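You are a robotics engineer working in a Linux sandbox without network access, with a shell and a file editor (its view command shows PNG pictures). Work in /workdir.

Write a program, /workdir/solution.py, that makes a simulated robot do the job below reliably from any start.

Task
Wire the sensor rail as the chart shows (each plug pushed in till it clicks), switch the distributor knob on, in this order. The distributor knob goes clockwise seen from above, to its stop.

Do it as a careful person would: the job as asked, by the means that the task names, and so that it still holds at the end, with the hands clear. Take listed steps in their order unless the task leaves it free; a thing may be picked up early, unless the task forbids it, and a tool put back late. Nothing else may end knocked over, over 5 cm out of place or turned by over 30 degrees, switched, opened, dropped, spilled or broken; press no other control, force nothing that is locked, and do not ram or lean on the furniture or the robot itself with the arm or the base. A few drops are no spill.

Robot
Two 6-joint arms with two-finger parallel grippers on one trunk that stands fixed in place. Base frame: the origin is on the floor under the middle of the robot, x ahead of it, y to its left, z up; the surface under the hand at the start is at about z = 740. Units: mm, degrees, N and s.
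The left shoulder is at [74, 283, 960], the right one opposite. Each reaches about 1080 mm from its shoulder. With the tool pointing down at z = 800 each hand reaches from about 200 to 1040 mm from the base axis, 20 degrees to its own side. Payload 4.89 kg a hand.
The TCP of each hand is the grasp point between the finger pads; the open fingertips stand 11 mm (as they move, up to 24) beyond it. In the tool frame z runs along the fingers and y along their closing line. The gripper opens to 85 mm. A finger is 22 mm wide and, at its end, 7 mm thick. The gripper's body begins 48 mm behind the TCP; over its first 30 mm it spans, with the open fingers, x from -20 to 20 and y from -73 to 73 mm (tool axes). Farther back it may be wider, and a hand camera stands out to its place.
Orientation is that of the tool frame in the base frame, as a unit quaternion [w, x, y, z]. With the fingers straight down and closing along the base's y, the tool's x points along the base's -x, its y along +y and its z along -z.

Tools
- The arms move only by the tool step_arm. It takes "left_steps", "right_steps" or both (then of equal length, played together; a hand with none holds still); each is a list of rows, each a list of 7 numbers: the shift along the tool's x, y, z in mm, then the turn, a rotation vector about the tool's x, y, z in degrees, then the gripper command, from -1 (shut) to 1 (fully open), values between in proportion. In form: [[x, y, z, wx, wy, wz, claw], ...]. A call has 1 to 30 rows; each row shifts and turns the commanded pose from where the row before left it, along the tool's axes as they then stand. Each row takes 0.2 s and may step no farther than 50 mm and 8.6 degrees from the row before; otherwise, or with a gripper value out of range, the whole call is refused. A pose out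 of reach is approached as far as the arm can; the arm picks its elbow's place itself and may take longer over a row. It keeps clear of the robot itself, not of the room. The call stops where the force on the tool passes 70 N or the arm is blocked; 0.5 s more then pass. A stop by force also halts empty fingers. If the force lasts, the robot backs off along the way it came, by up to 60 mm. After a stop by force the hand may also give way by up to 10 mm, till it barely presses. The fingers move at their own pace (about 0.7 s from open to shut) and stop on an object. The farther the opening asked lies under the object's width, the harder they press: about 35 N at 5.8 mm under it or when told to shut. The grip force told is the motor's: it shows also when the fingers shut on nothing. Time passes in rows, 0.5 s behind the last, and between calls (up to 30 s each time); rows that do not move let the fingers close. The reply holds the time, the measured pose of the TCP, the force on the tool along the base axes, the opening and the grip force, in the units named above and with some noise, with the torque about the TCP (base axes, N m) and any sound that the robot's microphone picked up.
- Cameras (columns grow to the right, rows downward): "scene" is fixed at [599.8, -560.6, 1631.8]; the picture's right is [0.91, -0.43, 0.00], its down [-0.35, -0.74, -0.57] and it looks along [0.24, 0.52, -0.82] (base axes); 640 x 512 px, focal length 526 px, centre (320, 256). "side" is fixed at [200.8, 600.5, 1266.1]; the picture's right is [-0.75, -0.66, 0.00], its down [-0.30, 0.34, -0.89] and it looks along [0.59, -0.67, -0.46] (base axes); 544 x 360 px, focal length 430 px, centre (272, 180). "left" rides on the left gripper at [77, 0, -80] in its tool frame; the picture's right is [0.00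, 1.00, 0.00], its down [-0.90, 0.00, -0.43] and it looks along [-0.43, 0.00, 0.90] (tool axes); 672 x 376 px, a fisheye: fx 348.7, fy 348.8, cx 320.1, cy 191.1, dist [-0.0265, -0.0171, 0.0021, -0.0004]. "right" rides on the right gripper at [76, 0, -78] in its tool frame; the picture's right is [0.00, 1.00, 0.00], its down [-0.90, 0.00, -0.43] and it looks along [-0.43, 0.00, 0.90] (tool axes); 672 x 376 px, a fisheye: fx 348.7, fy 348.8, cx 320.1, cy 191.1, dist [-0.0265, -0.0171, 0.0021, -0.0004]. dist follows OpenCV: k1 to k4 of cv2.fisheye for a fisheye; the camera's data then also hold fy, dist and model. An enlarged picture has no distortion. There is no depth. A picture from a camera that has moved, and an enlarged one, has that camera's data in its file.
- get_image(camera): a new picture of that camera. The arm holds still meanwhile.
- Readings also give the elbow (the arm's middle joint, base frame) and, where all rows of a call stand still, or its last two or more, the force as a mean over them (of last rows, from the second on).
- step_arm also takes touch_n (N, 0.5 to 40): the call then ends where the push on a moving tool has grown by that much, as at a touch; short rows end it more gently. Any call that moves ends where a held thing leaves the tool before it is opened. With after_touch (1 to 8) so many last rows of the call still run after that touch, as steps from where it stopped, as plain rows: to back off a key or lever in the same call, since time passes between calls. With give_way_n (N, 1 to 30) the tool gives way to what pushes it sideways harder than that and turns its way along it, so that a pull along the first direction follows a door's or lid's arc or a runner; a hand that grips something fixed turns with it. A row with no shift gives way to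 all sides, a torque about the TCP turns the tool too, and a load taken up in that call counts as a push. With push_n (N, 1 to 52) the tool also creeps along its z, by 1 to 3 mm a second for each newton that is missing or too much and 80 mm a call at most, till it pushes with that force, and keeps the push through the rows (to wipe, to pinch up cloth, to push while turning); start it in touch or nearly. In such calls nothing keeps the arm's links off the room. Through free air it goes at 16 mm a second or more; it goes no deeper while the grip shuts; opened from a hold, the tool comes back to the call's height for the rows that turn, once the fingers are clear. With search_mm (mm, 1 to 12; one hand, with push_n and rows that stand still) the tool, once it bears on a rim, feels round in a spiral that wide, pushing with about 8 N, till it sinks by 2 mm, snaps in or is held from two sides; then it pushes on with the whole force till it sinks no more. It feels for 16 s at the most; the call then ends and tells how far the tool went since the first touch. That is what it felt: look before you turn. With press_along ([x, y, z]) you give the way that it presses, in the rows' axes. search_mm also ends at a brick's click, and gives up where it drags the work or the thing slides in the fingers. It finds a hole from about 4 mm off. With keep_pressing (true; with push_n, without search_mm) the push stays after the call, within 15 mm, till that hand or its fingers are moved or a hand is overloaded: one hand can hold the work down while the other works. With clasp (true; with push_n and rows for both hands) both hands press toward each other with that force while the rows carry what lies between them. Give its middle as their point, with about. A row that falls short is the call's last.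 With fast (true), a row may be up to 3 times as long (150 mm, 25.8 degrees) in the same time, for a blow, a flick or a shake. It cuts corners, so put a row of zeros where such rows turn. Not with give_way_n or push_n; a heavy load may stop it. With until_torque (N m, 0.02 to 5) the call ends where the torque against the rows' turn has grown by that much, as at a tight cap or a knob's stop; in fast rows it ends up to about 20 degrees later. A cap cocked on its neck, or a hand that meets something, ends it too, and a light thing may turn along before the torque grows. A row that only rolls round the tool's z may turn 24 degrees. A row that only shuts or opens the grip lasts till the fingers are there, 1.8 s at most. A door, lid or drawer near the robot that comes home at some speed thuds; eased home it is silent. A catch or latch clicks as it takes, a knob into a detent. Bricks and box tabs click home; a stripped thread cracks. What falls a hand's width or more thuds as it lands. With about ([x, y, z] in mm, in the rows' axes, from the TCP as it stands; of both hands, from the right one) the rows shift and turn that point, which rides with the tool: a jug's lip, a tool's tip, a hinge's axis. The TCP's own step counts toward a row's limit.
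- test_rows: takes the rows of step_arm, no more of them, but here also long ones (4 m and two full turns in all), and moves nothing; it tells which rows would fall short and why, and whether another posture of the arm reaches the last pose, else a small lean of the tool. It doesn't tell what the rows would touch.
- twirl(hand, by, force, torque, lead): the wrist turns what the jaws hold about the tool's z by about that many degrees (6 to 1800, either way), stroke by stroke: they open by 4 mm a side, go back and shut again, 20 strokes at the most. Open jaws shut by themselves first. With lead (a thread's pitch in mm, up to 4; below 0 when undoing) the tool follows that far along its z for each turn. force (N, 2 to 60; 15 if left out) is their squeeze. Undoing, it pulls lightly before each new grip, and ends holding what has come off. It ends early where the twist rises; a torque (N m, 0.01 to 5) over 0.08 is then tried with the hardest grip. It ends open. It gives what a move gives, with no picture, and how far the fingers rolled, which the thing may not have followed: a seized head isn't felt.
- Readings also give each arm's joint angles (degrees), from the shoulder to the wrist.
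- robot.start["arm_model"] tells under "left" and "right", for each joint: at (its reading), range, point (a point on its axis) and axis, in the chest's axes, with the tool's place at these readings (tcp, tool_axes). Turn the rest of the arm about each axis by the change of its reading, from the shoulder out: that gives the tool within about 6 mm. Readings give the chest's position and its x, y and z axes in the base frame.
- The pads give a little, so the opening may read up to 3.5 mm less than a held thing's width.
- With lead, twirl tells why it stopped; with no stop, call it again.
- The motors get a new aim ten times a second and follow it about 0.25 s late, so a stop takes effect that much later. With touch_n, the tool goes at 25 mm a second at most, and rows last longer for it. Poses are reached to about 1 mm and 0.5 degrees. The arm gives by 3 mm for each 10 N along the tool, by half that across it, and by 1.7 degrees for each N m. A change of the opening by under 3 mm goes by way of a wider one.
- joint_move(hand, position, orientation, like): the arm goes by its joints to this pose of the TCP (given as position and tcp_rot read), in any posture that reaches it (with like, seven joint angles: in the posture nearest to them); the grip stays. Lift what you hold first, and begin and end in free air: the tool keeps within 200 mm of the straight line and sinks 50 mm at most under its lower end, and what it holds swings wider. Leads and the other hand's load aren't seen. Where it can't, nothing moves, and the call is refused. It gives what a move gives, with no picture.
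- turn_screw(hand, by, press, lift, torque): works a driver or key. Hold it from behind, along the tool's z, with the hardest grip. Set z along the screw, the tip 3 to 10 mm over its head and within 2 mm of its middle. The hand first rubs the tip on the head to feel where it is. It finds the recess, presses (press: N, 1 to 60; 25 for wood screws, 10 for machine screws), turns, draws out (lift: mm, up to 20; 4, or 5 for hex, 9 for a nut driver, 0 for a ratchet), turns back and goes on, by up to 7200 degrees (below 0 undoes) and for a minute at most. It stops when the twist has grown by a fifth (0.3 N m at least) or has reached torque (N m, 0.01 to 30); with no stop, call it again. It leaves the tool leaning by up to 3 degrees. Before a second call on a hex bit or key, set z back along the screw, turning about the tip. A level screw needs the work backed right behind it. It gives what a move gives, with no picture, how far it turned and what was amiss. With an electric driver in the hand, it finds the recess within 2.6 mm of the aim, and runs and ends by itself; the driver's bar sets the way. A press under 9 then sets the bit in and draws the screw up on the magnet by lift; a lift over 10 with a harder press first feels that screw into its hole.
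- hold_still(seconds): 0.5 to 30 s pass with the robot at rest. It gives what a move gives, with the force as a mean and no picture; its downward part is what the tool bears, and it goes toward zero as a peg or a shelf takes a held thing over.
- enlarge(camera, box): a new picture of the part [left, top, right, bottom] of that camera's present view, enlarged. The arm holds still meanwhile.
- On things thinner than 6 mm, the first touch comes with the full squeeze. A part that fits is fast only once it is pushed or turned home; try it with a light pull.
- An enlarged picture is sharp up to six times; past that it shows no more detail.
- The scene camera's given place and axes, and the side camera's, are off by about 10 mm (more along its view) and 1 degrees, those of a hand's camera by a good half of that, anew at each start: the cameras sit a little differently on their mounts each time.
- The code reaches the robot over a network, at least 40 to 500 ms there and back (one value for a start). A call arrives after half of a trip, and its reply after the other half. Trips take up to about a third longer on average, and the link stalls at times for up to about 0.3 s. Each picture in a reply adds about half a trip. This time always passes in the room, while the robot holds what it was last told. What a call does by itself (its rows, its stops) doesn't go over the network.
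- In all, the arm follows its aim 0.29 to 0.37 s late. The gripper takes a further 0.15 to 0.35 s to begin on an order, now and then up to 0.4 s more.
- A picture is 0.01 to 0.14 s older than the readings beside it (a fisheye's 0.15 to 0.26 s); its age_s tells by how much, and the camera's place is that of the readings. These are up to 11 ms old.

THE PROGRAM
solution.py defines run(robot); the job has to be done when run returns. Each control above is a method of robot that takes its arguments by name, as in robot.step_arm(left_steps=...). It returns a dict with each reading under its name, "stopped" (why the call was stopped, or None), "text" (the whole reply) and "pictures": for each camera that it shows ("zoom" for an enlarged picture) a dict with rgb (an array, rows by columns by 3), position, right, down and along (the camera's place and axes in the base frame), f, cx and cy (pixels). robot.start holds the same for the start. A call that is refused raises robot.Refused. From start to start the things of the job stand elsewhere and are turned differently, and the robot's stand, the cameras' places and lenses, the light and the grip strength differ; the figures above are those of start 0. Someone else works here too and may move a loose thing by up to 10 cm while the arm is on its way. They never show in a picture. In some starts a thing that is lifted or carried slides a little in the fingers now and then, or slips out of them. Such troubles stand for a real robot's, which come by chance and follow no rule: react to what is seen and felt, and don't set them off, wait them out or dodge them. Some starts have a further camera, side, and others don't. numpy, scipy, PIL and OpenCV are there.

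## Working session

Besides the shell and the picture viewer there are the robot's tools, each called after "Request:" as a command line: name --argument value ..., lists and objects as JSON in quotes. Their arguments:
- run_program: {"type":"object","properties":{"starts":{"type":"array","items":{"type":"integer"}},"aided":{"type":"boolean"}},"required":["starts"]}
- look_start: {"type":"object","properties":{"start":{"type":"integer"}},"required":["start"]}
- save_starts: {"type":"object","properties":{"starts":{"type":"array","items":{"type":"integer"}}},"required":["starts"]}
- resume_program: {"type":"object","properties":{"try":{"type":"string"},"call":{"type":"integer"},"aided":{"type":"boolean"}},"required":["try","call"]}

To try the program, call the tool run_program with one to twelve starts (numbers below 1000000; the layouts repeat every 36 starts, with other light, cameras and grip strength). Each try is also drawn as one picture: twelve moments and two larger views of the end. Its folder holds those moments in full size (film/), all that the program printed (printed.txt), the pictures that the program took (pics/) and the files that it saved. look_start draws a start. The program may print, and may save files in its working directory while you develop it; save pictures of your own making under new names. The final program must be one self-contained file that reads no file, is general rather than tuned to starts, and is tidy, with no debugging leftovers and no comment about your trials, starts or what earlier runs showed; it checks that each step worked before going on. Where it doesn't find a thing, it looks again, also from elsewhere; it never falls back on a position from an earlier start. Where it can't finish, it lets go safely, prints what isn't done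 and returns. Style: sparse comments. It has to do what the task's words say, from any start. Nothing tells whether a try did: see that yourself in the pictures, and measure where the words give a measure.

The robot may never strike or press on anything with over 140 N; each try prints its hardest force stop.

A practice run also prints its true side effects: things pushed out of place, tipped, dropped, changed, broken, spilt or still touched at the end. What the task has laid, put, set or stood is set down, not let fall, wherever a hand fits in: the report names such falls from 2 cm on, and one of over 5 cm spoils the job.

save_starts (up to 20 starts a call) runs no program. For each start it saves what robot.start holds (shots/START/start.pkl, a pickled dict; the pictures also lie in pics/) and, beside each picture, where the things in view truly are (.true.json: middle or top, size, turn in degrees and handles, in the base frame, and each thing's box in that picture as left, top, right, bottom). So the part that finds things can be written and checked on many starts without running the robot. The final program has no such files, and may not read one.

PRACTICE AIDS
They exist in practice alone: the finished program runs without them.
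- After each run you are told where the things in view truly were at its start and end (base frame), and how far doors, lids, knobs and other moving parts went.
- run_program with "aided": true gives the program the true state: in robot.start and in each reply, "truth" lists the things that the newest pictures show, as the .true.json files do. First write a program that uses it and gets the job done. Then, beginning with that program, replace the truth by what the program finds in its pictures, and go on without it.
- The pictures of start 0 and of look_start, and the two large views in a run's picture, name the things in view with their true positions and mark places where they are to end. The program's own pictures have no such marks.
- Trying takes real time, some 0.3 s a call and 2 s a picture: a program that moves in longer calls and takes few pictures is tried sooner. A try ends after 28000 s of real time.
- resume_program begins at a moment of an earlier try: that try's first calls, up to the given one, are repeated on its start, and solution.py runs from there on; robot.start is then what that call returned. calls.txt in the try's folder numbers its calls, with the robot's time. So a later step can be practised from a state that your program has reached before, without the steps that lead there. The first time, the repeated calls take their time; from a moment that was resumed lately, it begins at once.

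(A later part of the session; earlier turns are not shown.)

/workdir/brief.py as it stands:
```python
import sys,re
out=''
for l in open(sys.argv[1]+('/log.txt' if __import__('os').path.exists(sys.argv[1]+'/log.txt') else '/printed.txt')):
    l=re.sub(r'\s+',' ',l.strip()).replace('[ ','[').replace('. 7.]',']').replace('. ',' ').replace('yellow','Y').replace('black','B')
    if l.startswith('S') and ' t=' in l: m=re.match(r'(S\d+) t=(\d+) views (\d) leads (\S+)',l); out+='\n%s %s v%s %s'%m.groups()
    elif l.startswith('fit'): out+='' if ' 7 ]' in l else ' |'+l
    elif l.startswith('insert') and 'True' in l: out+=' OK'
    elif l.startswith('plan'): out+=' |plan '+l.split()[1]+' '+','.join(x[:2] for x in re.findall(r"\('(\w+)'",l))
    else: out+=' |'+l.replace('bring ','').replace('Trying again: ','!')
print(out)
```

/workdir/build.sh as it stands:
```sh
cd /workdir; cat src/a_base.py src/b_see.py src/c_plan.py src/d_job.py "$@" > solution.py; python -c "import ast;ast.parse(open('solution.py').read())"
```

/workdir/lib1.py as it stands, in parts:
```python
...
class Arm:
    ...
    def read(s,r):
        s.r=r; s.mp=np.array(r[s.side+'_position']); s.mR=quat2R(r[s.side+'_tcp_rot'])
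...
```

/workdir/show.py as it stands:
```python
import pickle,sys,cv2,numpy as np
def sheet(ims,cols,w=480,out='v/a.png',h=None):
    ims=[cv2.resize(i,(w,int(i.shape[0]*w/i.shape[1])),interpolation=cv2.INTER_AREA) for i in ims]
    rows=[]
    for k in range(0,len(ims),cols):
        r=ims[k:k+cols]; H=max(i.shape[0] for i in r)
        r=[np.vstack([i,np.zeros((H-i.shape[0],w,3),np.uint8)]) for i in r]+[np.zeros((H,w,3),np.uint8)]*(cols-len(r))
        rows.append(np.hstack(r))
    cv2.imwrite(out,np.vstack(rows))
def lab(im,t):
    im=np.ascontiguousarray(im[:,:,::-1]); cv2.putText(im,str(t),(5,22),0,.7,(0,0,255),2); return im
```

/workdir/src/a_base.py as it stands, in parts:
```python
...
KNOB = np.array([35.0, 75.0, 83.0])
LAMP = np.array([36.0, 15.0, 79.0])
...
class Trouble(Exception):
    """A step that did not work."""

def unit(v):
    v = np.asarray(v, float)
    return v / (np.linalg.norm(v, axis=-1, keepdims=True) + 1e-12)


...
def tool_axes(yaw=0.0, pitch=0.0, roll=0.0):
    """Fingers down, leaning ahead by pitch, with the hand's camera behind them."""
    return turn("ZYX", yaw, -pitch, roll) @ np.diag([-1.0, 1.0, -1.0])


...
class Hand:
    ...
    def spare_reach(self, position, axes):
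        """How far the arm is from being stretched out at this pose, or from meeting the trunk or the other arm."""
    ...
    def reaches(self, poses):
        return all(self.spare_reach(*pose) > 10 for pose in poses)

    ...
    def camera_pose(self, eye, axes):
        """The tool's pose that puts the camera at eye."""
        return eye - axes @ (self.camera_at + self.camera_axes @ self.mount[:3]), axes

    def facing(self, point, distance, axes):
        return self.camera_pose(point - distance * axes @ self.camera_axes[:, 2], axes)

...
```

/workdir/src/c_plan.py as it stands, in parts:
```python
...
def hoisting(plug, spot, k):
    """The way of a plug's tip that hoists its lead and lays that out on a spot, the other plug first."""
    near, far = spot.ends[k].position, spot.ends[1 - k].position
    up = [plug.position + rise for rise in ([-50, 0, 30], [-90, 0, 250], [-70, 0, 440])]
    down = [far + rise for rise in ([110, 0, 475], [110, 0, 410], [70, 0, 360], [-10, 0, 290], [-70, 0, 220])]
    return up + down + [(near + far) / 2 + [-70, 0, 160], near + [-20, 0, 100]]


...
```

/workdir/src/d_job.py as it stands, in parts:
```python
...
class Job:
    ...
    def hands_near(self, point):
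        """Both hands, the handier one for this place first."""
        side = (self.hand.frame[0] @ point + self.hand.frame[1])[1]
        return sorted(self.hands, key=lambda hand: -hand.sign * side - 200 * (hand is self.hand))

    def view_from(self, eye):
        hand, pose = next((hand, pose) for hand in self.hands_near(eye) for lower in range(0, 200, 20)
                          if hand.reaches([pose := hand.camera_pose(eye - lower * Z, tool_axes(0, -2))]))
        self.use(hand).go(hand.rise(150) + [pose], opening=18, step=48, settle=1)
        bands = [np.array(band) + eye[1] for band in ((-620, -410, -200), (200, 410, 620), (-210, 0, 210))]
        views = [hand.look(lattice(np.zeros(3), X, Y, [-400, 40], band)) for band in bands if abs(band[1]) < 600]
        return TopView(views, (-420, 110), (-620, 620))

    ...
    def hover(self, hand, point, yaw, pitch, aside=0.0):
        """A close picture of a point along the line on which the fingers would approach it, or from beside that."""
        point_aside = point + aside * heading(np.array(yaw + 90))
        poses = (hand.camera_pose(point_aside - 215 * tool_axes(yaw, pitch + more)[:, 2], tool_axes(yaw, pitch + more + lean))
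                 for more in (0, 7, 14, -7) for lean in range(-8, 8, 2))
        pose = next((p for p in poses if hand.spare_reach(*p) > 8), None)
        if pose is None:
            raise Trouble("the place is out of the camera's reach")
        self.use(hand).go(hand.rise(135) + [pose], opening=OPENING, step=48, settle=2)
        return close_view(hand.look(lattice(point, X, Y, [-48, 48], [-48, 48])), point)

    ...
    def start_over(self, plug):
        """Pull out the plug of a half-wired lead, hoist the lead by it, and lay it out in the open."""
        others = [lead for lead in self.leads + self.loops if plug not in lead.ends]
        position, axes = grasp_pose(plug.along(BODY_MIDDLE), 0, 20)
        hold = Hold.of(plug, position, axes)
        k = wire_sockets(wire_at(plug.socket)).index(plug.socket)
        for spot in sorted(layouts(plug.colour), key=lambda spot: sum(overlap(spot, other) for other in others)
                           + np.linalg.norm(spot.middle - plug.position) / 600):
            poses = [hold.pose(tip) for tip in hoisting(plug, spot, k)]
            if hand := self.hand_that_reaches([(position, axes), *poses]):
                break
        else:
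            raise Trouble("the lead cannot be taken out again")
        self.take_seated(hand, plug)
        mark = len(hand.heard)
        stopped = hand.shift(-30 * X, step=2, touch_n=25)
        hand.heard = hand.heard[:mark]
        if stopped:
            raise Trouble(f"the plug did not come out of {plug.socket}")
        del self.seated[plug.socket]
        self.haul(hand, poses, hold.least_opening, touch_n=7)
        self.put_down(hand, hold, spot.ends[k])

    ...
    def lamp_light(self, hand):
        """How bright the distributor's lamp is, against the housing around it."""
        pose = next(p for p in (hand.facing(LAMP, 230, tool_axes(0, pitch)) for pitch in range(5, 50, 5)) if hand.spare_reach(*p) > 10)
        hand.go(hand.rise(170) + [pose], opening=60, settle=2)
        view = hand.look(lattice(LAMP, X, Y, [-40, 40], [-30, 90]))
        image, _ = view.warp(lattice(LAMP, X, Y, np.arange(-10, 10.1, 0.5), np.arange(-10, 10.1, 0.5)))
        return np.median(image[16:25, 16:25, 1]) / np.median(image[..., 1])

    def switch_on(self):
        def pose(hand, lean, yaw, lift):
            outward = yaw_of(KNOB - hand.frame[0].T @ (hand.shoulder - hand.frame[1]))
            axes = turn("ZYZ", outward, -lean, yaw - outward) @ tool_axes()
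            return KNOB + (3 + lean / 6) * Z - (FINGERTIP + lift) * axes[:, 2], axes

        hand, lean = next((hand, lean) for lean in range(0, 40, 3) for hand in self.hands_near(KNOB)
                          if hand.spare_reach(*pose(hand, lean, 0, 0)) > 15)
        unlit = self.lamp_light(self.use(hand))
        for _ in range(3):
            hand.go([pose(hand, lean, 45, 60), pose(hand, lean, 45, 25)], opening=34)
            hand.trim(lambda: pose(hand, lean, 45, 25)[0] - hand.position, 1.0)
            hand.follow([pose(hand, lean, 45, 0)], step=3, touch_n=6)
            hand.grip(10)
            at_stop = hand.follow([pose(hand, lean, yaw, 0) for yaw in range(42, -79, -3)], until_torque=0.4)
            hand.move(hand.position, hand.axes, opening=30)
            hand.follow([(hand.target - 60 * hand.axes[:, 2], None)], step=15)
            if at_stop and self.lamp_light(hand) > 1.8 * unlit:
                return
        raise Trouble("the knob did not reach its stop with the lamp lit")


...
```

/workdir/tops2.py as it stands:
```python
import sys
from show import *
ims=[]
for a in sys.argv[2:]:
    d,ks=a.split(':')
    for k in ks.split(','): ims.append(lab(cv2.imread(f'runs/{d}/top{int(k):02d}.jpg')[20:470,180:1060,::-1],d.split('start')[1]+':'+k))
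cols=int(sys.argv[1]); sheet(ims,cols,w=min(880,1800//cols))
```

View /workdir/v/a.png

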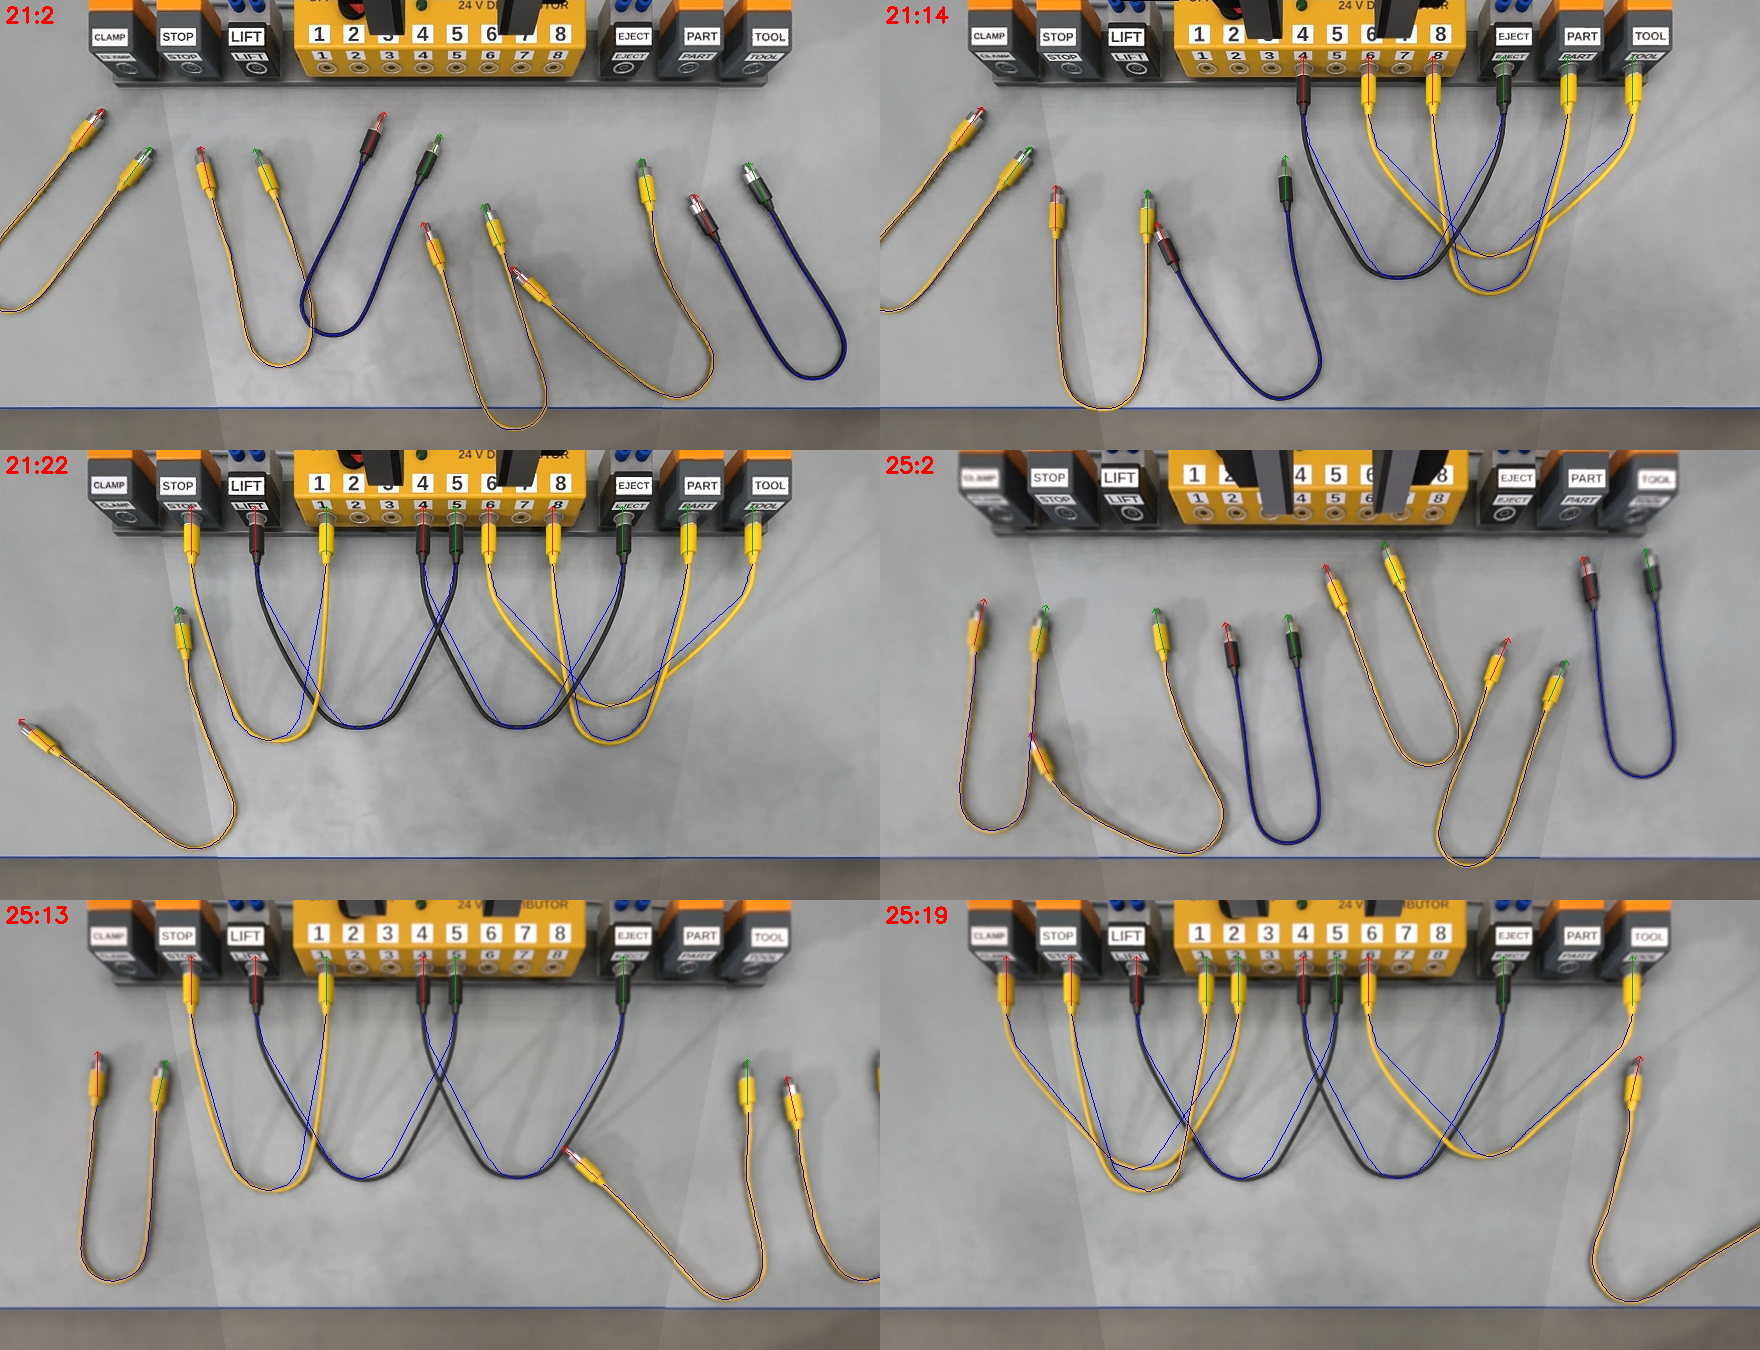

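```bash
cd /workdir && python - <<'E'
p='src/a_base.py'; s=open(p).read()
s=s.replace('''def unit(v):''','''def first_of(options, otherwise):
    for option in options:
        return option
    raise Trouble(otherwise)


def unit(v):''')
open(p,'w').write(s)
p='src/d_job.py'; s=open(p).read()
def rep(a,b):
    global s
    assert s.count(a)==1,a
    s=s.replace(a,b)
rep('''        hand, pose = next((hand, pose) for hand in self.hands_near(eye) for lower in range(0, 200, 20)
                          if hand.reaches([pose := hand.camera_pose(eye - lower * Z, tool_axes(0, -2))]))
''','''        options = ((hand, hand.camera_pose(eye - lower * Z, tool_axes(0, -2))) for hand in self.hands_near(eye) for lower in range(0, 200, 20))
        hand, pose = first_of(((hand, pose) for hand, pose in options if hand.reaches([pose])), "the viewpoint is out of reach")
''')
rep('''        pose = next((p for p in poses if hand.spare_reach(*p) > 8), None)
        if pose is None:
            raise Trouble("the place is out of the camera's reach")
''','''        pose = first_of((p for p in poses if hand.spare_reach(*p) > 8), "the place is out of the camera's reach")
''')
rep('''        pose = next(p for p in (hand.facing(LAMP, 230, tool_axes(0, pitch)) for pitch in range(5, 50, 5)) if hand.spare_reach(*p) > 10)
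''','''        poses = (hand.facing(LAMP, 230, tool_axes(0, pitch)) for pitch in range(5, 50, 5))
        pose = first_of((p for p in poses if hand.reaches([p])), "the lamp is out of the camera's reach")
''')
rep('''        hand, lean = next((hand, lean) for lean in range(0, 40, 3) for hand in self.hands_near(KNOB)
                          if hand.spare_reach(*pose(hand, lean, 0, 0)) > 15)
''','''        hand, lean = first_of(((hand, lean) for lean in range(0, 40, 3) for hand in self.hands_near(KNOB)
                               if hand.spare_reach(*pose(hand, lean, 0, 0)) > 15), "the knob is out of reach")
''')
rep('''        hand.heard = hand.heard[:mark]
''','''        hand.heard = hand.heard[:mark]  # this pop is meant
''')
open(p,'w').write(s)
p='src/c_plan.py'; s=open(p).read()
rep("([110, 0, 475], [110, 0, 410], [70, 0, 360], [-10, 0, 290], [-70, 0, 220])","([125, 0, 475], [125, 0, 410], [85, 0, 360], [10, 0, 290], [-50, 0, 220])")
rep("[-70, 0, 160], near + [-20, 0, 100]","[-55, 0, 160], near + [-15, 0, 100]")
open(p,'w').write(s)
E
python t28.py; ./build.sh src/dev.py
```

```text
runs/021_start21 PORT 2 left [-178.  300.    4.] [0.0, 0.0, 0.0, 0.0, 0.0]
x
runs/020_start120 LIFT left [-178.  480.    4.] [0.0, 0.0, 0.0, 0.0, 0.0]
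x
runs/019_start23 PORT 1 left [-178.  360.    4.] [0.0, 0.0, 0.0, 0.0, 0.0]
x
```

Request:
run_program --starts '[231,233,237,238,241,242,243,247,248,250,221,228]'

```text
start 231: the program ran to its end; ended at 930 s after 364 calls; force stops 0; side effects: none; picture: runs/024_start231/film.png
truly, at the start (base frame, mm): yellow lead middle [583.0, 165.0, 743.0]; yellow plug middle [680.0, 238.0, 747.0], turned 98.0 degrees; yellow plug middle [704.0, 181.0, 747.0], turned -46.0 degrees; yellow lead middle [643.0, -90.0, 743.0]; yellow plug middle [747.0, -26.0, 747.0], turned 86.0 degrees; yellow plug middle [765.0, -85.0, 747.0], turned -55.0 degrees; black lead middle [589.0, 83.0, 743.0]; black plug middle [703.0, 127.0, 747.0], turned -22.0 degrees; black plug middle [710.0, 65.0, 747.0], turned -68.0 degrees; black lead middle [652.0, -387.0, 743.0]; black plug middle [756.0, -323.0, 747.0], turned 86.0 degrees; black plug middle [774.0, -382.0, 747.0], turned -55.0 degrees; yellow lead middle [561.0, 370.0, 743.0]; yellow plug middle [682.0, 379.0, 747.0], turned 58.0 degrees; yellow plug middle [671.0, 318.0, 747.0], turned -82.0 degrees; yellow lead middle [649.0, -232.0, 743.0]
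truly, at the end (base frame, mm): yellow lead middle [669.0, 183.0, 763.0]; yellow plug middle [773.0, 290.0, 784.0], turned -28.0 degrees; yellow plug middle [773.0, 75.0, 785.0], turned 89.0 degrees; yellow lead middle [659.0, -168.0, 763.0]; yellow plug middle [773.0, -105.0, 785.0], turned -89.0 degrees; yellow plug middle [773.0, -230.0, 785.0], turned 37.0 degrees; black lead middle [665.0, 77.0, 763.0]; black plug middle [773.0, 170.0, 785.0], turned -30.0 degrees; black plug middle [773.0, -15.0, 785.0], turned 87.0 degrees; black lead middle [665.0, -79.0, 764.0]; black plug middle [773.0, 15.0, 785.0], turned -91.0 degrees; black plug middle [773.0, -170.0, 785.0], turned 86.0 degrees; yellow lead middle [659.0, 166.0, 764.0]; yellow plug middle [773.0, 230.0, 785.0], turned -89.0 degrees; yellow plug middle [773.0, 105.0, 784.0], turned 24.0 degrees; yellow lead middle [675.0, -168.0, 764.0]
Trying again: a cable lies in the fingers' way.
The rail is wired and the distributor is on.

start 233: the program ran to its end; ended at 925 s after 374 calls; force stops 0; side effects: none; picture: runs/024_start233/film.png
truly, at the start (base frame, mm): yellow lead middle [536.0, 5.0, 743.0]; yellow plug middle [647.0, 55.0, 747.0], turned 79.0 degrees; yellow plug middle [658.0, -6.0, 747.0], turned -62.0 degrees; yellow lead middle [545.0, -206.0, 743.0]; yellow plug middle [663.0, -174.0, 747.0], turned 69.0 degrees; yellow plug middle [664.0, -236.0, 747.0], turned -71.0 degrees; black lead middle [488.0, -93.0, 743.0]; black plug middle [600.0, -46.0, 747.0], turned 76.0 degrees; black plug middle [609.0, -108.0, 747.0], turned -64.0 degrees; black lead middle [526.0, -489.0, 743.0]; black plug middle [644.0, -458.0, 747.0], turned 69.0 degrees;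 black plug middle [644.0, -520.0, 747.0], turned -72.0 degrees; yellow lead middle [473.0, 242.0, 743.0]; yellow plug middle [589.0, 202.0, 747.0], turned 35.0 degrees; yellow plug middle [554.0, 150.0, 747.0], turned -106.0 degrees; yellow lead middle [406.0, -327.0, 743.0]
truly, at the end (base frame, mm): yellow lead middle [559.0, 25.0, 764.0]; yellow plug middle [673.0, 80.0, 785.0], turned -62.0 degrees; yellow plug middle [673.0, -45.0, 785.0], turned 86.0 degrees; yellow lead middle [575.0, -318.0, 763.0]; yellow plug middle [673.0, -195.0, 785.0], turned -90.0 degrees; yellow plug middle [673.0, -440.0, 785.0], turned -81.0 degrees; black lead middle [565.0, -228.0, 764.0]; black plug middle [673.0, -135.0, 785.0], turned -87.0 degrees; black plug middle [673.0, -320.0, 785.0], turned -70.0 degrees; black lead middle [565.0, -71.0, 764.0]; black plug middle [673.0, 20.0, 785.0], turned 22.0 degrees; black plug middle [672.0, -165.0, 784.0], turned -31.0 degrees; yellow lead middle [569.0, 25.0, 765.0]; yellow plug middle [673.0, 140.0, 785.0], turned -91.0 degrees; yellow plug middle [673.0, -75.0, 785.0], turned 42.0 degrees; yellow lead middle [559.0, -318.0, 763.0]
The rail is wired and the distributor is on.

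start 237: the program ran to its end; ended at 931 s after 343 calls; force stops 0; side effects: none; picture: runs/024_start237/film.png
truly, at the start (base frame, mm): yellow lead middle [591.0, 21.0, 744.0]; yellow plug middle [705.0, 83.0, 747.0], turned -75.0 degrees; yellow plug middle [703.0, 22.0, 747.0], turned -70.0 degrees; yellow lead middle [528.0, -210.0, 743.0]; yellow plug middle [630.0, -145.0, 747.0], turned 101.0 degrees; yellow plug middle [649.0, -204.0, 747.0], turned -71.0 degrees; black lead middle [620.0, -63.0, 744.0]; black plug middle [739.0, -82.0, 747.0], turned 68.0 degrees; black plug middle [717.0, -139.0, 747.0], turned 65.0 degrees; black lead middle [574.0, -499.0, 743.0]; black plug middle [660.0, -413.0, 747.0], turned 99.0 degrees; black plug middle [692.0, -466.0, 747.0], turned -42.0 degrees; yellow lead middle [637.0, 251.0, 743.0]; yellow plug middle [749.0, 201.0, 747.0], turned 30.0 degrees; yellow plug middle [710.0, 153.0, 747.0], turned -111.0 degrees; yellow lead middle [565.0, -354.0, 743.0]
truly, at the end (base frame, mm): yellow lead middle [659.0, 15.0, 763.0]; yellow plug middle [773.0, 80.0, 785.0], turned -87.0 degrees; yellow plug middle [773.0, -45.0, 784.0], turned 10.0 degrees; yellow lead middle [673.0, -318.0, 769.0]; yellow plug middle [773.0, -195.0, 785.0], turned -88.0 degrees; yellow plug middle [772.0, -440.0, 785.0], turned -63.0 degrees; black lead middle [664.0, -229.0, 765.0]; black plug middle [773.0, -135.0, 785.0], turned -88.0 degrees; black plug middle [773.0, -320.0, 785.0], turned -49.0 degrees; black lead middle [665.0, -73.0, 763.0]; black plug middle [773.0, 20.0, 785.0], turned -72.0 degrees; black plug middle [773.0, -165.0, 785.0], turned 87.0 degrees; yellow lead middle [668.0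, 32.0, 768.0]; yellow plug middle [773.0, 140.0, 785.0], turned -90.0 degrees; yellow plug middle [773.0, -75.0, 785.0], turned -65.0 degrees; yellow lead middle [659.0, -319.0, 762.0]
The rail is wired and the distributor is on.

start 238: the program ran to its end; ended at 996 s after 405 calls; force stops 0; side effects: none; picture: runs/024_start238/film.png
truly, at the start (base frame, mm): yellow lead middle [609.0, 175.0, 743.0]; yellow plug middle [715.0, 242.0, 747.0], turned -64.0 degrees; yellow plug middle [725.0, 188.0, 747.0], turned 109.0 degrees; yellow lead middle [655.0, -93.0, 743.0]; yellow plug middle [759.0, -29.0, 747.0], turned -62.0 degrees; yellow plug middle [777.0, -88.0, 747.0], turned 95.0 degrees; black lead middle [619.0, 66.0, 743.0]; black plug middle [726.0, 118.0, 747.0], turned -75.0 degrees; black plug middle [743.0, 66.0, 747.0], turned 96.0 degrees; black lead middle [600.0, -338.0, 743.0]; black plug middle [708.0, -281.0, 747.0], turned 82.0 degrees; black plug middle [722.0, -341.0, 747.0], turned -59.0 degrees; yellow lead middle [694.0, 358.0, 743.0]; yellow plug middle [812.0, 391.0, 747.0], turned 70.0 degrees; yellow plug middle [813.0, 329.0, 747.0], turned -71.0 degrees; yellow lead middle [585.0, -193.0, 743.0]
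truly, at the end (base frame, mm): yellow lead middle [709.0, 170.0, 763.0]; yellow plug middle [823.0, 230.0, 785.0], turned 30.0 degrees; yellow plug middle [823.0, 105.0, 785.0], turned 67.0 degrees; yellow lead middle [709.0, -174.0, 765.0]; yellow plug middle [823.0, -105.0, 785.0], turned -89.0 degrees; yellow plug middle [823.0, -230.0, 785.0], turned 65.0 degrees; black lead middle [715.0, 77.0, 764.0]; black plug middle [823.0, 170.0, 785.0], turned -89.0 degrees; black plug middle [823.0, -15.0, 785.0], turned -99.0 degrees; black lead middle [716.0, -79.0, 765.0]; black plug middle [823.0, 15.0, 785.0], turned 18.0 degrees; black plug middle [823.0, -170.0, 785.0], turned 87.0 degrees; yellow lead middle [717.0, 182.0, 769.0]; yellow plug middle [823.0, 290.0, 785.0], turned -88.0 degrees; yellow plug middle [823.0, 75.0, 785.0], turned -40.0 degrees; yellow lead middle [724.0, -162.0, 767.0]
The rail is wired and the distributor is on.

start 241: the program ran to its end; ended at 977 s after 395 calls; force stops 0; side effects: none; picture: runs/024_start241/film.png
truly, at the start (base frame, mm): yellow lead middle [707.0, 90.0, 743.0]; yellow plug middle [814.0, 148.0, 747.0], turned 83.0 degrees; yellow plug middle [829.0, 88.0, 747.0], turned -58.0 degrees; yellow lead middle [740.0, -141.0, 743.0]; yellow plug middle [837.0, -68.0, 747.0], turned 90.0 degrees; yellow plug middle [861.0, -125.0, 747.0], turned -48.0 degrees; black lead middle [665.0, -12.0, 743.0]; black plug middle [777.0, 36.0, 747.0], turned 77.0 degrees; black plug middle [787.0, -25.0, 747.0], turned -64.0 degrees; black lead middle [732.0, -368.0, 743.0]; black plug middle [844.0, -320.0, 747.0], turned 77.0 degrees; black plug middle [854.0, -381.0, 747.0], turned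 -63.0 degrees; yellow lead middle [678.0, 272.0, 743.0]; yellow plug middle [798.0, 289.0, 747.0], turned 63.0 degrees; yellow plug middle [792.0, 228.0, 747.0], turned -78.0 degrees; yellow lead middle [641.0, -217.0, 743.0]
truly, at the end (base frame, mm): yellow lead middle [760.0, 124.0, 763.0]; yellow plug middle [873.0, 180.0, 785.0], turned -89.0 degrees; yellow plug middle [873.0, 55.0, 785.0], turned -79.0 degrees; yellow lead middle [759.0, -218.0, 764.0]; yellow plug middle [873.0, -155.0, 785.0], turned -85.0 degrees; yellow plug middle [873.0, -280.0, 785.0], turned 88.0 degrees; black lead middle [765.0, 30.0, 764.0]; black plug middle [873.0, 120.0, 785.0], turned -88.0 degrees; black plug middle [873.0, -65.0, 785.0], turned -86.0 degrees; black lead middle [765.0, -128.0, 763.0]; black plug middle [873.0, -35.0, 785.0], turned -88.0 degrees; black plug middle [873.0, -220.0, 785.0], turned -87.0 degrees; yellow lead middle [770.0, 125.0, 765.0]; yellow plug middle [873.0, 240.0, 785.0], turned -88.0 degrees; yellow plug middle [873.0, 25.0, 785.0], turned 55.0 degrees; yellow lead middle [773.0, -218.0, 766.0]
Trying again: a cable lies in the fingers' way.
Trying again: a cable lies in the fingers' way.
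The rail is wired and the distributor is on.

start 242: the program ran to its end; ended at 748 s after 311 calls; force stops 0; side effects: none; picture: runs/024_start242/film.png
truly, at the start (base frame, mm): yellow lead middle [744.0, -7.0, 744.0]; yellow plug middle [840.0, 69.0, 747.0], turned 114.0 degrees; yellow plug middle [864.0, 11.0, 747.0], turned 117.0 degrees; yellow lead middle [645.0, -201.0, 743.0]; yellow plug middle [759.0, -157.0, 747.0], turned 85.0 degrees; yellow plug middle [766.0, -218.0, 747.0], turned -70.0 degrees; black lead middle [726.0, -45.0, 744.0]; black plug middle [846.0, -49.0, 747.0], turned 157.0 degrees; black plug middle [831.0, -111.0, 747.0], turned 70.0 degrees; black lead middle [796.0, -549.0, 743.0]; black plug middle [870.0, -452.0, 747.0], turned 107.0 degrees; black plug middle [908.0, -501.0, 747.0], turned -34.0 degrees; yellow lead middle [636.0, 103.0, 743.0]; yellow plug middle [726.0, 186.0, 747.0], turned 54.0 degrees; yellow plug middle [755.0, 131.0, 747.0], turned -57.0 degrees; yellow lead middle [729.0, -361.0, 743.0]
truly, at the end (base frame, mm): yellow lead middle [788.0, -35.0, 745.0]; yellow plug middle [856.0, 57.0, 747.0], turned 147.0 degrees; yellow plug middle [873.0, 45.0, 747.0], turned 154.0 degrees; yellow lead middle [774.0, -318.0, 766.0]; yellow plug middle [873.0, -195.0, 785.0], turned -81.0 degrees; yellow plug middle [872.0, -440.0, 784.0], turned 22.0 degrees; black lead middle [764.0, -229.0, 767.0]; black plug middle [873.0, -135.0, 785.0], turned -90.0 degrees; black plug middle [873.0, -320.0, 785.0], turned 90.0 degrees; black lead middle [796.0, -549.0, 743.0]; black plug middle [870.0, -452.0, 747.0], turned 107.0 degrees; black plug middle [908.0, -501.0, 747.0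], turned -34.0 degrees; yellow lead middle [636.0, 103.0, 743.0]; yellow plug middle [726.0, 186.0, 747.0], turned 54.0 degrees; yellow plug middle [755.0, 131.0, 747.0], turned -57.0 degrees; yellow lead middle [759.0, -317.0, 763.0]
Trying again: the plug cannot be grasped.
Trying again: the plug cannot be grasped.
Trying again: the plug cannot be grasped.
Trying again: the plug cannot be grasped.
Trying again: the plug cannot be grasped.
Trying again: the plug cannot be grasped.
Trying again: the plug cannot be grasped.
Trying again: the plug cannot be grasped.
Trying again: the plug cannot be grasped.
Trying again: the plug cannot be grasped.
Trying again: the plug cannot be grasped.
Trying again: the plug cannot be grasped.
Trying again: the plug cannot be grasped.
Trying again: the plug cannot be grasped.
Trying again: the plug cannot be grasped.
Giving up: the wiring could not be finished. Not done: the lead from CLAMP to PORT 2, the lead from STOP to PORT 1, the lead from LIFT to PORT 5, switching the distributor on.

start 243: the program ran to its end; ended at 949 s after 357 calls; force stops 0; side effects: none; picture: runs/024_start243/film.png
truly, at the start (base frame, mm): yellow lead middle [528.0, 83.0, 743.0]; yellow plug middle [644.0, 119.0, 747.0], turned 71.0 degrees; yellow plug middle [647.0, 57.0, 747.0], turned -70.0 degrees; yellow lead middle [533.0, -176.0, 744.0]; yellow plug middle [650.0, -155.0, 747.0], turned 177.0 degrees; yellow plug middle [652.0, -208.0, 747.0], turned 86.0 degrees; black lead middle [560.0, -105.0, 744.0]; black plug middle [641.0, -14.0, 747.0], turned 127.0 degrees; black plug middle [675.0, -65.0, 747.0], turned 122.0 degrees; black lead middle [620.0, -496.0, 743.0]; black plug middle [731.0, -445.0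, 747.0], turned 79.0 degrees; black plug middle [741.0, -506.0, 747.0], turned -62.0 degrees; yellow lead middle [532.0, 221.0, 743.0]; yellow plug middle [653.0, 233.0, 747.0], turned 60.0 degrees; yellow plug middle [643.0, 172.0, 747.0], turned -81.0 degrees; yellow lead middle [504.0, -300.0, 743.0]
truly, at the end (base frame, mm): yellow lead middle [610.0, 75.0, 764.0]; yellow plug middle [723.0, 130.0, 784.0], turned -20.0 degrees; yellow plug middle [723.0, 5.0, 785.0], turned 90.0 degrees; yellow lead middle [609.0, -266.0, 763.0]; yellow plug middle [723.0, -205.0, 785.0], turned -85.0 degrees; yellow plug middle [723.0, -330.0, 785.0], turned 87.0 degrees; black lead middle [615.0, -22.0, 765.0]; black plug middle [722.0, -116.0, 784.0], turned -99.0 degrees; black plug middle [723.0, 70.0, 785.0], turned 92.0 degrees; black lead middle [615.0, -175.0, 764.0]; black plug middle [723.0, -85.0, 785.0], turned 50.0 degrees; black plug middle [723.0, -270.0, 785.0], turned 89.0 degrees; yellow lead middle [620.0, 75.0, 765.0]; yellow plug middle [723.0, 190.0, 785.0], turned -90.0 degrees; yellow plug middle [723.0, -25.0, 785.0], turned 68.0 degrees; yellow lead middle [624.0, -268.0, 766.0]
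The rail is wired and the distributor is on.

start 247: the program ran to its end; ended at 964 s after 377 calls; force stops 0; side effects: none; picture: runs/024_start247/film.png
truly, at the start (base frame, mm): yellow lead middle [559.0, 113.0, 744.0]; yellow plug middle [651.0, 192.0, 747.0], turned 116.0 degrees; yellow plug middle [678.0, 137.0, 747.0], turned 117.0 degrees; yellow lead middle [591.0, -32.0, 743.0]; yellow plug middle [713.0, -33.0, 747.0], turned -98.0 degrees; yellow plug middle [697.0, -93.0, 747.0], turned 68.0 degrees; black lead middle [513.0, 51.0, 744.0]; black plug middle [631.0, 79.0, 747.0], turned -172.0 degrees; black plug middle [630.0, 17.0, 747.0], turned 56.0 degrees; black lead middle [426.0, -273.0, 741.0]; black plug middle [518.0, -194.0, 747.0], turned -69.0 degrees; black plug middle [545.0, -250.0, 747.0], turned -65.0 degrees; yellow lead middle [628.0, 399.0, 743.0]; yellow plug middle [743.0, 357.0, 747.0], turned 34.0 degrees; yellow plug middle [708.0, 306.0, 747.0], turned -107.0 degrees; yellow lead middle [571.0, -206.0, 743.0]
truly, at the end (base frame, mm): yellow lead middle [624.0, -163.0, 768.0]; yellow plug middle [723.0, -45.0, 785.0], turned -88.0 degrees; yellow plug middle [723.0, -290.0, 785.0], turned 85.0 degrees; yellow lead middle [610.0, -177.0, 763.0]; yellow plug middle [723.0, -105.0, 785.0], turned -88.0 degrees; yellow plug middle [723.0, -230.0, 785.0], turned -37.0 degrees; black lead middle [617.0, 89.0, 763.0]; black plug middle [723.0, 170.0, 785.0], turned -89.0 degrees; black plug middle [723.0, -15.0, 785.0], turned -51.0 degrees; black lead middle [614.0, -79.0, 765.0]; black plug middle [723.0, 15.0, 785.0], turned -80.0 degrees; black plug middle [723.0, -170.0, 784.0],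 turned 81.0 degrees; yellow lead middle [617.0, 181.0, 769.0]; yellow plug middle [723.0, 290.0, 785.0], turned -89.0 degrees; yellow plug middle [723.0, 75.0, 785.0], turned -2.0 degrees; yellow lead middle [617.0, 146.0, 765.0]
The rail is wired and the distributor is on.

start 248: the program ran to its end; ended at 930 s after 349 calls; force stops 0; side effects: none; picture: runs/024_start248/film.png
truly, at the start (base frame, mm): yellow lead middle [583.0, 55.0, 743.0]; yellow plug middle [700.0, 87.0, 747.0], turned 69.0 degrees; yellow plug middle [701.0, 25.0, 747.0], turned -71.0 degrees; yellow lead middle [603.0, -173.0, 743.0]; yellow plug middle [724.0, -153.0, 747.0], turned 64.0 degrees; yellow plug middle [718.0, -215.0, 747.0], turned -77.0 degrees; black lead middle [571.0, -47.0, 743.0]; black plug middle [692.0, -33.0, 747.0], turned 61.0 degrees; black plug middle [683.0, -95.0, 747.0], turned -80.0 degrees; black lead middle [633.0, -530.0, 743.0]; black plug middle [707.0, -433.0, 747.0], turned 106.0 degrees; black plug middle [745.0, -483.0, 747.0], turned -34.0 degrees; yellow lead middle [629.0, 312.0, 743.0]; yellow plug middle [749.0, 290.0, 747.0], turned 44.0 degrees; yellow plug middle [723.0, 234.0, 747.0], turned -97.0 degrees; yellow lead middle [559.0, -248.0, 743.0]
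truly, at the end (base frame, mm): yellow lead middle [660.0, 67.0, 762.0]; yellow plug middle [773.0, 130.0, 785.0], turned -88.0 degrees; yellow plug middle [773.0, 5.0, 785.0], turned 78.0 degrees; yellow lead middle [674.0, -267.0, 763.0]; yellow plug middle [773.0, -146.0, 785.0], turned 73.0 degrees; yellow plug middle [772.0, -390.0, 785.0], turned 83.0 degrees; black lead middle [665.0, -25.0, 764.0]; black plug middle [773.0, 70.0, 785.0], turned -89.0 degrees; black plug middle [773.0, -115.0, 785.0], turned -61.0 degrees; black lead middle [665.0, -177.0, 763.0]; black plug middle [773.0, -85.0, 785.0], turned -88.0 degrees; black plug middle [773.0, -270.0, 785.0], turned 85.0 degrees; yellow lead middle [668.0, 82.0, 769.0]; yellow plug middle [773.0, 190.0, 785.0], turned -88.0 degrees; yellow plug middle [773.0, -25.0, 785.0], turned -86.0 degrees; yellow lead middle [659.0, -266.0, 763.0]
The rail is wired and the distributor is on.

start 250: the program ran to its end; ended at 880 s after 324 calls; force stops 0; side effects: none; picture: runs/024_start250/film.png
truly, at the start (base frame, mm): yellow lead middle [604.0, 112.0, 743.0]; yellow plug middle [723.0, 138.0, 747.0], turned 67.0 degrees; yellow plug middle [721.0, 76.0, 747.0], turned -74.0 degrees; yellow lead middle [540.0, -165.0, 743.0]; yellow plug middle [653.0, -119.0, 747.0], turned 93.0 degrees; yellow plug middle [661.0, -180.0, 747.0], turned -78.0 degrees; black lead middle [582.0, -16.0, 743.0]; black plug middle [704.0, -18.0, 747.0], turned 53.0 degrees; black plug middle [687.0, -78.0, 747.0], turned -88.0 degrees; black lead middle [551.0, -399.0, 743.0]; black plug middle [665.0, -354.0, 747.0], turned -49.0 degrees; black plug middle [672.0, -416.0, 747.0], turned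 91.0 degrees; yellow lead middle [646.0, 249.0, 743.0]; yellow plug middle [756.0, 301.0, 747.0], turned 79.0 degrees; yellow plug middle [767.0, 239.0, 747.0], turned -62.0 degrees; yellow lead middle [614.0, -322.0, 743.0]
truly, at the end (base frame, mm): yellow lead middle [660.0, 67.0, 763.0]; yellow plug middle [773.0, 130.0, 785.0], turned -88.0 degrees; yellow plug middle [773.0, 5.0, 785.0], turned -88.0 degrees; yellow lead middle [674.0, -268.0, 767.0]; yellow plug middle [773.0, -145.0, 785.0], turned -87.0 degrees; yellow plug middle [773.0, -390.0, 785.0], turned -77.0 degrees; black lead middle [664.0, -179.0, 764.0]; black plug middle [773.0, -85.0, 785.0], turned -89.0 degrees; black plug middle [773.0, -270.0, 785.0], turned -71.0 degrees; black lead middle [665.0, -24.0, 764.0]; black plug middle [773.0, 70.0, 785.0], turned -90.0 degrees; black plug middle [773.0, -115.0, 785.0], turned -87.0 degrees; yellow lead middle [668.0, 82.0, 768.0]; yellow plug middle [773.0, 190.0, 785.0], turned -93.0 degrees; yellow plug middle [773.0, -25.0, 785.0], turned -83.0 degrees; yellow lead middle [659.0, -264.0, 763.0]
The rail is wired and the distributor is on.

start 221: the program ran to its end; ended at 974 s after 365 calls; force stops 0; side effects: none; picture: runs/024_start221/film.png
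truly, at the start (base frame, mm): yellow lead middle [674.0, 106.0, 743.0]; yellow plug middle [795.0, 119.0, 747.0], turned 60.0 degrees; yellow plug middle [786.0, 57.0, 747.0], turned -81.0 degrees; yellow lead middle [667.0, -136.0, 743.0]; yellow plug middle [787.0, -118.0, 747.0], turned 62.0 degrees; yellow plug middle [780.0, -180.0, 747.0], turned -78.0 degrees; black lead middle [649.0, -13.0, 743.0]; black plug middle [769.0, 7.0, 747.0], turned 64.0 degrees; black plug middle [764.0, -55.0, 747.0], turned -77.0 degrees; black lead middle [588.0, -337.0, 743.0]; black plug middle [709.0, -394.0, 747.0], turned -121.0 degrees; black plug middle [647.0, -429.0, 747.0], turned 55.0 degrees; yellow lead middle [677.0, 261.0, 743.0]; yellow plug middle [791.0, 303.0, 747.0], turned 74.0 degrees; yellow plug middle [797.0, 241.0, 747.0], turned -67.0 degrees; yellow lead middle [600.0, -291.0, 746.0]
truly, at the end (base frame, mm): yellow lead middle [719.0, 82.0, 763.0]; yellow plug middle [823.0, 189.0, 784.0], turned 4.0 degrees; yellow plug middle [823.0, -25.0, 785.0], turned 87.0 degrees; yellow lead middle [723.0, -269.0, 767.0]; yellow plug middle [823.0, -146.0, 785.0], turned -38.0 degrees; yellow plug middle [822.0, -390.0, 784.0], turned 78.0 degrees; black lead middle [715.0, -177.0, 763.0]; black plug middle [823.0, -85.0, 785.0], turned -88.0 degrees; black plug middle [823.0, -270.0, 785.0], turned 34.0 degrees; black lead middle [715.0, -23.0, 765.0]; black plug middle [823.0, 70.0, 786.0], turned -98.0 degrees; black plug middle [823.0, -115.0, 785.0], turned 90.0 degrees; yellow lead middle [709.0, 66.0, 764.0]; yellow plug middle [823.0, 130.0, 785.0], turned -92.0 degrees; yellow plug middle [823.0, 5.0, 785.0], turned 70.0 degrees; yellow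 lead middle [710.0, -264.0, 766.0]
Trying again: the fingers met something on their way down.
The rail is wired and the distributor is on.

start 228: the program ran to its end; ended at 1002 s after 355 calls; force stops 0; side effects: none; picture: runs/024_start228/film.png
truly, at the start (base frame, mm): yellow lead middle [617.0, 199.0, 743.0]; yellow plug middle [739.0, 191.0, 747.0], turned 71.0 degrees; yellow plug middle [719.0, 132.0, 747.0], turned -103.0 degrees; yellow lead middle [703.0, -133.0, 743.0]; yellow plug middle [792.0, -53.0, 747.0], turned 116.0 degrees; yellow plug middle [824.0, -106.0, 747.0], turned -49.0 degrees; black lead middle [659.0, 27.0, 743.0]; black plug middle [767.0, 85.0, 747.0], turned 82.0 degrees; black plug middle [781.0, 25.0, 747.0], turned -59.0 degrees; black lead middle [692.0, -341.0, 743.0]; black plug middle [797.0, -279.0, 747.0], turned 85.0 degrees; black plug middle [814.0, -338.0, 747.0], turned -56.0 degrees; yellow lead middle [620.0, 368.0, 743.0]; yellow plug middle [739.0, 345.0, 747.0], turned 64.0 degrees; yellow plug middle [713.0, 289.0, 747.0], turned 61.0 degrees; yellow lead middle [633.0, -228.0, 743.0]
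truly, at the end (base frame, mm): yellow lead middle [759.0, 168.0, 762.0]; yellow plug middle [873.0, 230.0, 785.0], turned -89.0 degrees; yellow plug middle [872.0, 105.0, 784.0], turned -55.0 degrees; yellow lead middle [760.0, -160.0, 764.0]; yellow plug middle [873.0, -105.0, 785.0], turned -73.0 degrees; yellow plug middle [873.0, -230.0, 785.0], turned 91.0 degrees; black lead middle [764.0, 78.0, 764.0]; black plug middle [873.0, 170.0, 785.0], turned -39.0 degrees; black plug middle [873.0, -15.0, 785.0], turned 89.0 degrees; black lead middle [765.0, -78.0, 761.0]; black plug middle [873.0, 15.0, 785.0], turned -87.0 degrees; black plug middle [873.0, -170.0, 784.0], turned -30.0 degrees; yellow lead middle [768.0, 181.0, 768.0]; yellow plug middle [873.0, 290.0, 785.0], turned -89.0 degrees; yellow plug middle [873.0, 75.0, 784.0], turned -40.0 degrees; yellow lead middle [774.0, -167.0, 766.0]
The rail is wired and the distributor is on.
```

```bash
cd /workdir; python brief.py runs/024_start242 | cut -c1-200 | head -18; python tops2.py 2 024_start242:0,7,8,9
```

```text
S0 69 v1 6/6 |plan 5.65 PA,TO,EJ,ST,LI,CL |plug Y [-38 -224] 12 -> PART OK
S1 117 v1 6/6 |plug Y [-34 -171] 0 -> PORT 8 OK
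S2 165 v1 5/5 |plan 5.58 TO,EJ,ST,LI,CL |plug Y [-124 -69] 12 -> TOOL OK
S3 223 v1 5/5 |drag Y [-43 -114] 36 |cable Y [-107 -222.] at -36 -> [] |down [-138 -71] 70
S4 265 v1 5/5 |plug Y [-55 -138] 36 -> PORT 6 OK
S5 318 v1 4/4 |plan 4.62 EJ,ST,LI,CL |relay B [-130 95.] at 0 -> [-287 18.]
S6 373 v1 4/4 |plan 16.67 EJ,ST,LI,CL |plug B [-100 -13] 12 -> EJECT OK
S7 427 v1 4/4 |plug B [-88 34] 48 -> PORT 4 OK
S8 470 v1 3/3 |plan 15.74 ST,LI,CL |plug Y [-13 196] 36 -> PORT 1 |!the plug cannot be grasped.
S9 482 v1 3/3 |plan 15.73 ST,LI,CL |plug Y [-13 196] 36 -> PORT 1 |!the plug cannot be grasped.
S10 496 v1 3/3 |plan 15.74 ST,LI,CL |plug Y [-13 196] 36 -> PORT 1 |!the plug cannot be grasped.
S11 511 v1 3/3 |plan 15.74 ST,LI,CL |plug Y [-13 196] 36 -> PORT 1 |!the plug cannot be grasped.
S12 526 v1 3/3 |plan 15.73 ST,LI,CL |plug Y [-13 196] 36 -> PORT 1 |!the plug cannot be grasped.
S13 540 v1 3/3 |plan 15.73 ST,LI,CL |plug Y [-13 196] 36 -> PORT 1 |!the plug cannot be grasped.
S14 561 v2 3/3 |plan 15.73 ST,LI,CL |plug Y [-13 196] 36 -> PORT 1 |!the plug cannot be grasped.
S15 583 v2 3/3 |plan 15.73 ST,LI,CL |plug Y [-13 196] 36 -> PORT 1 |!the plug cannot be grasped.
S16 603 v2 3/3 |plan 15.73 ST,LI,CL |plug Y [-13 196] 36 -> PORT 1 |!the plug cannot be grasped.
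```

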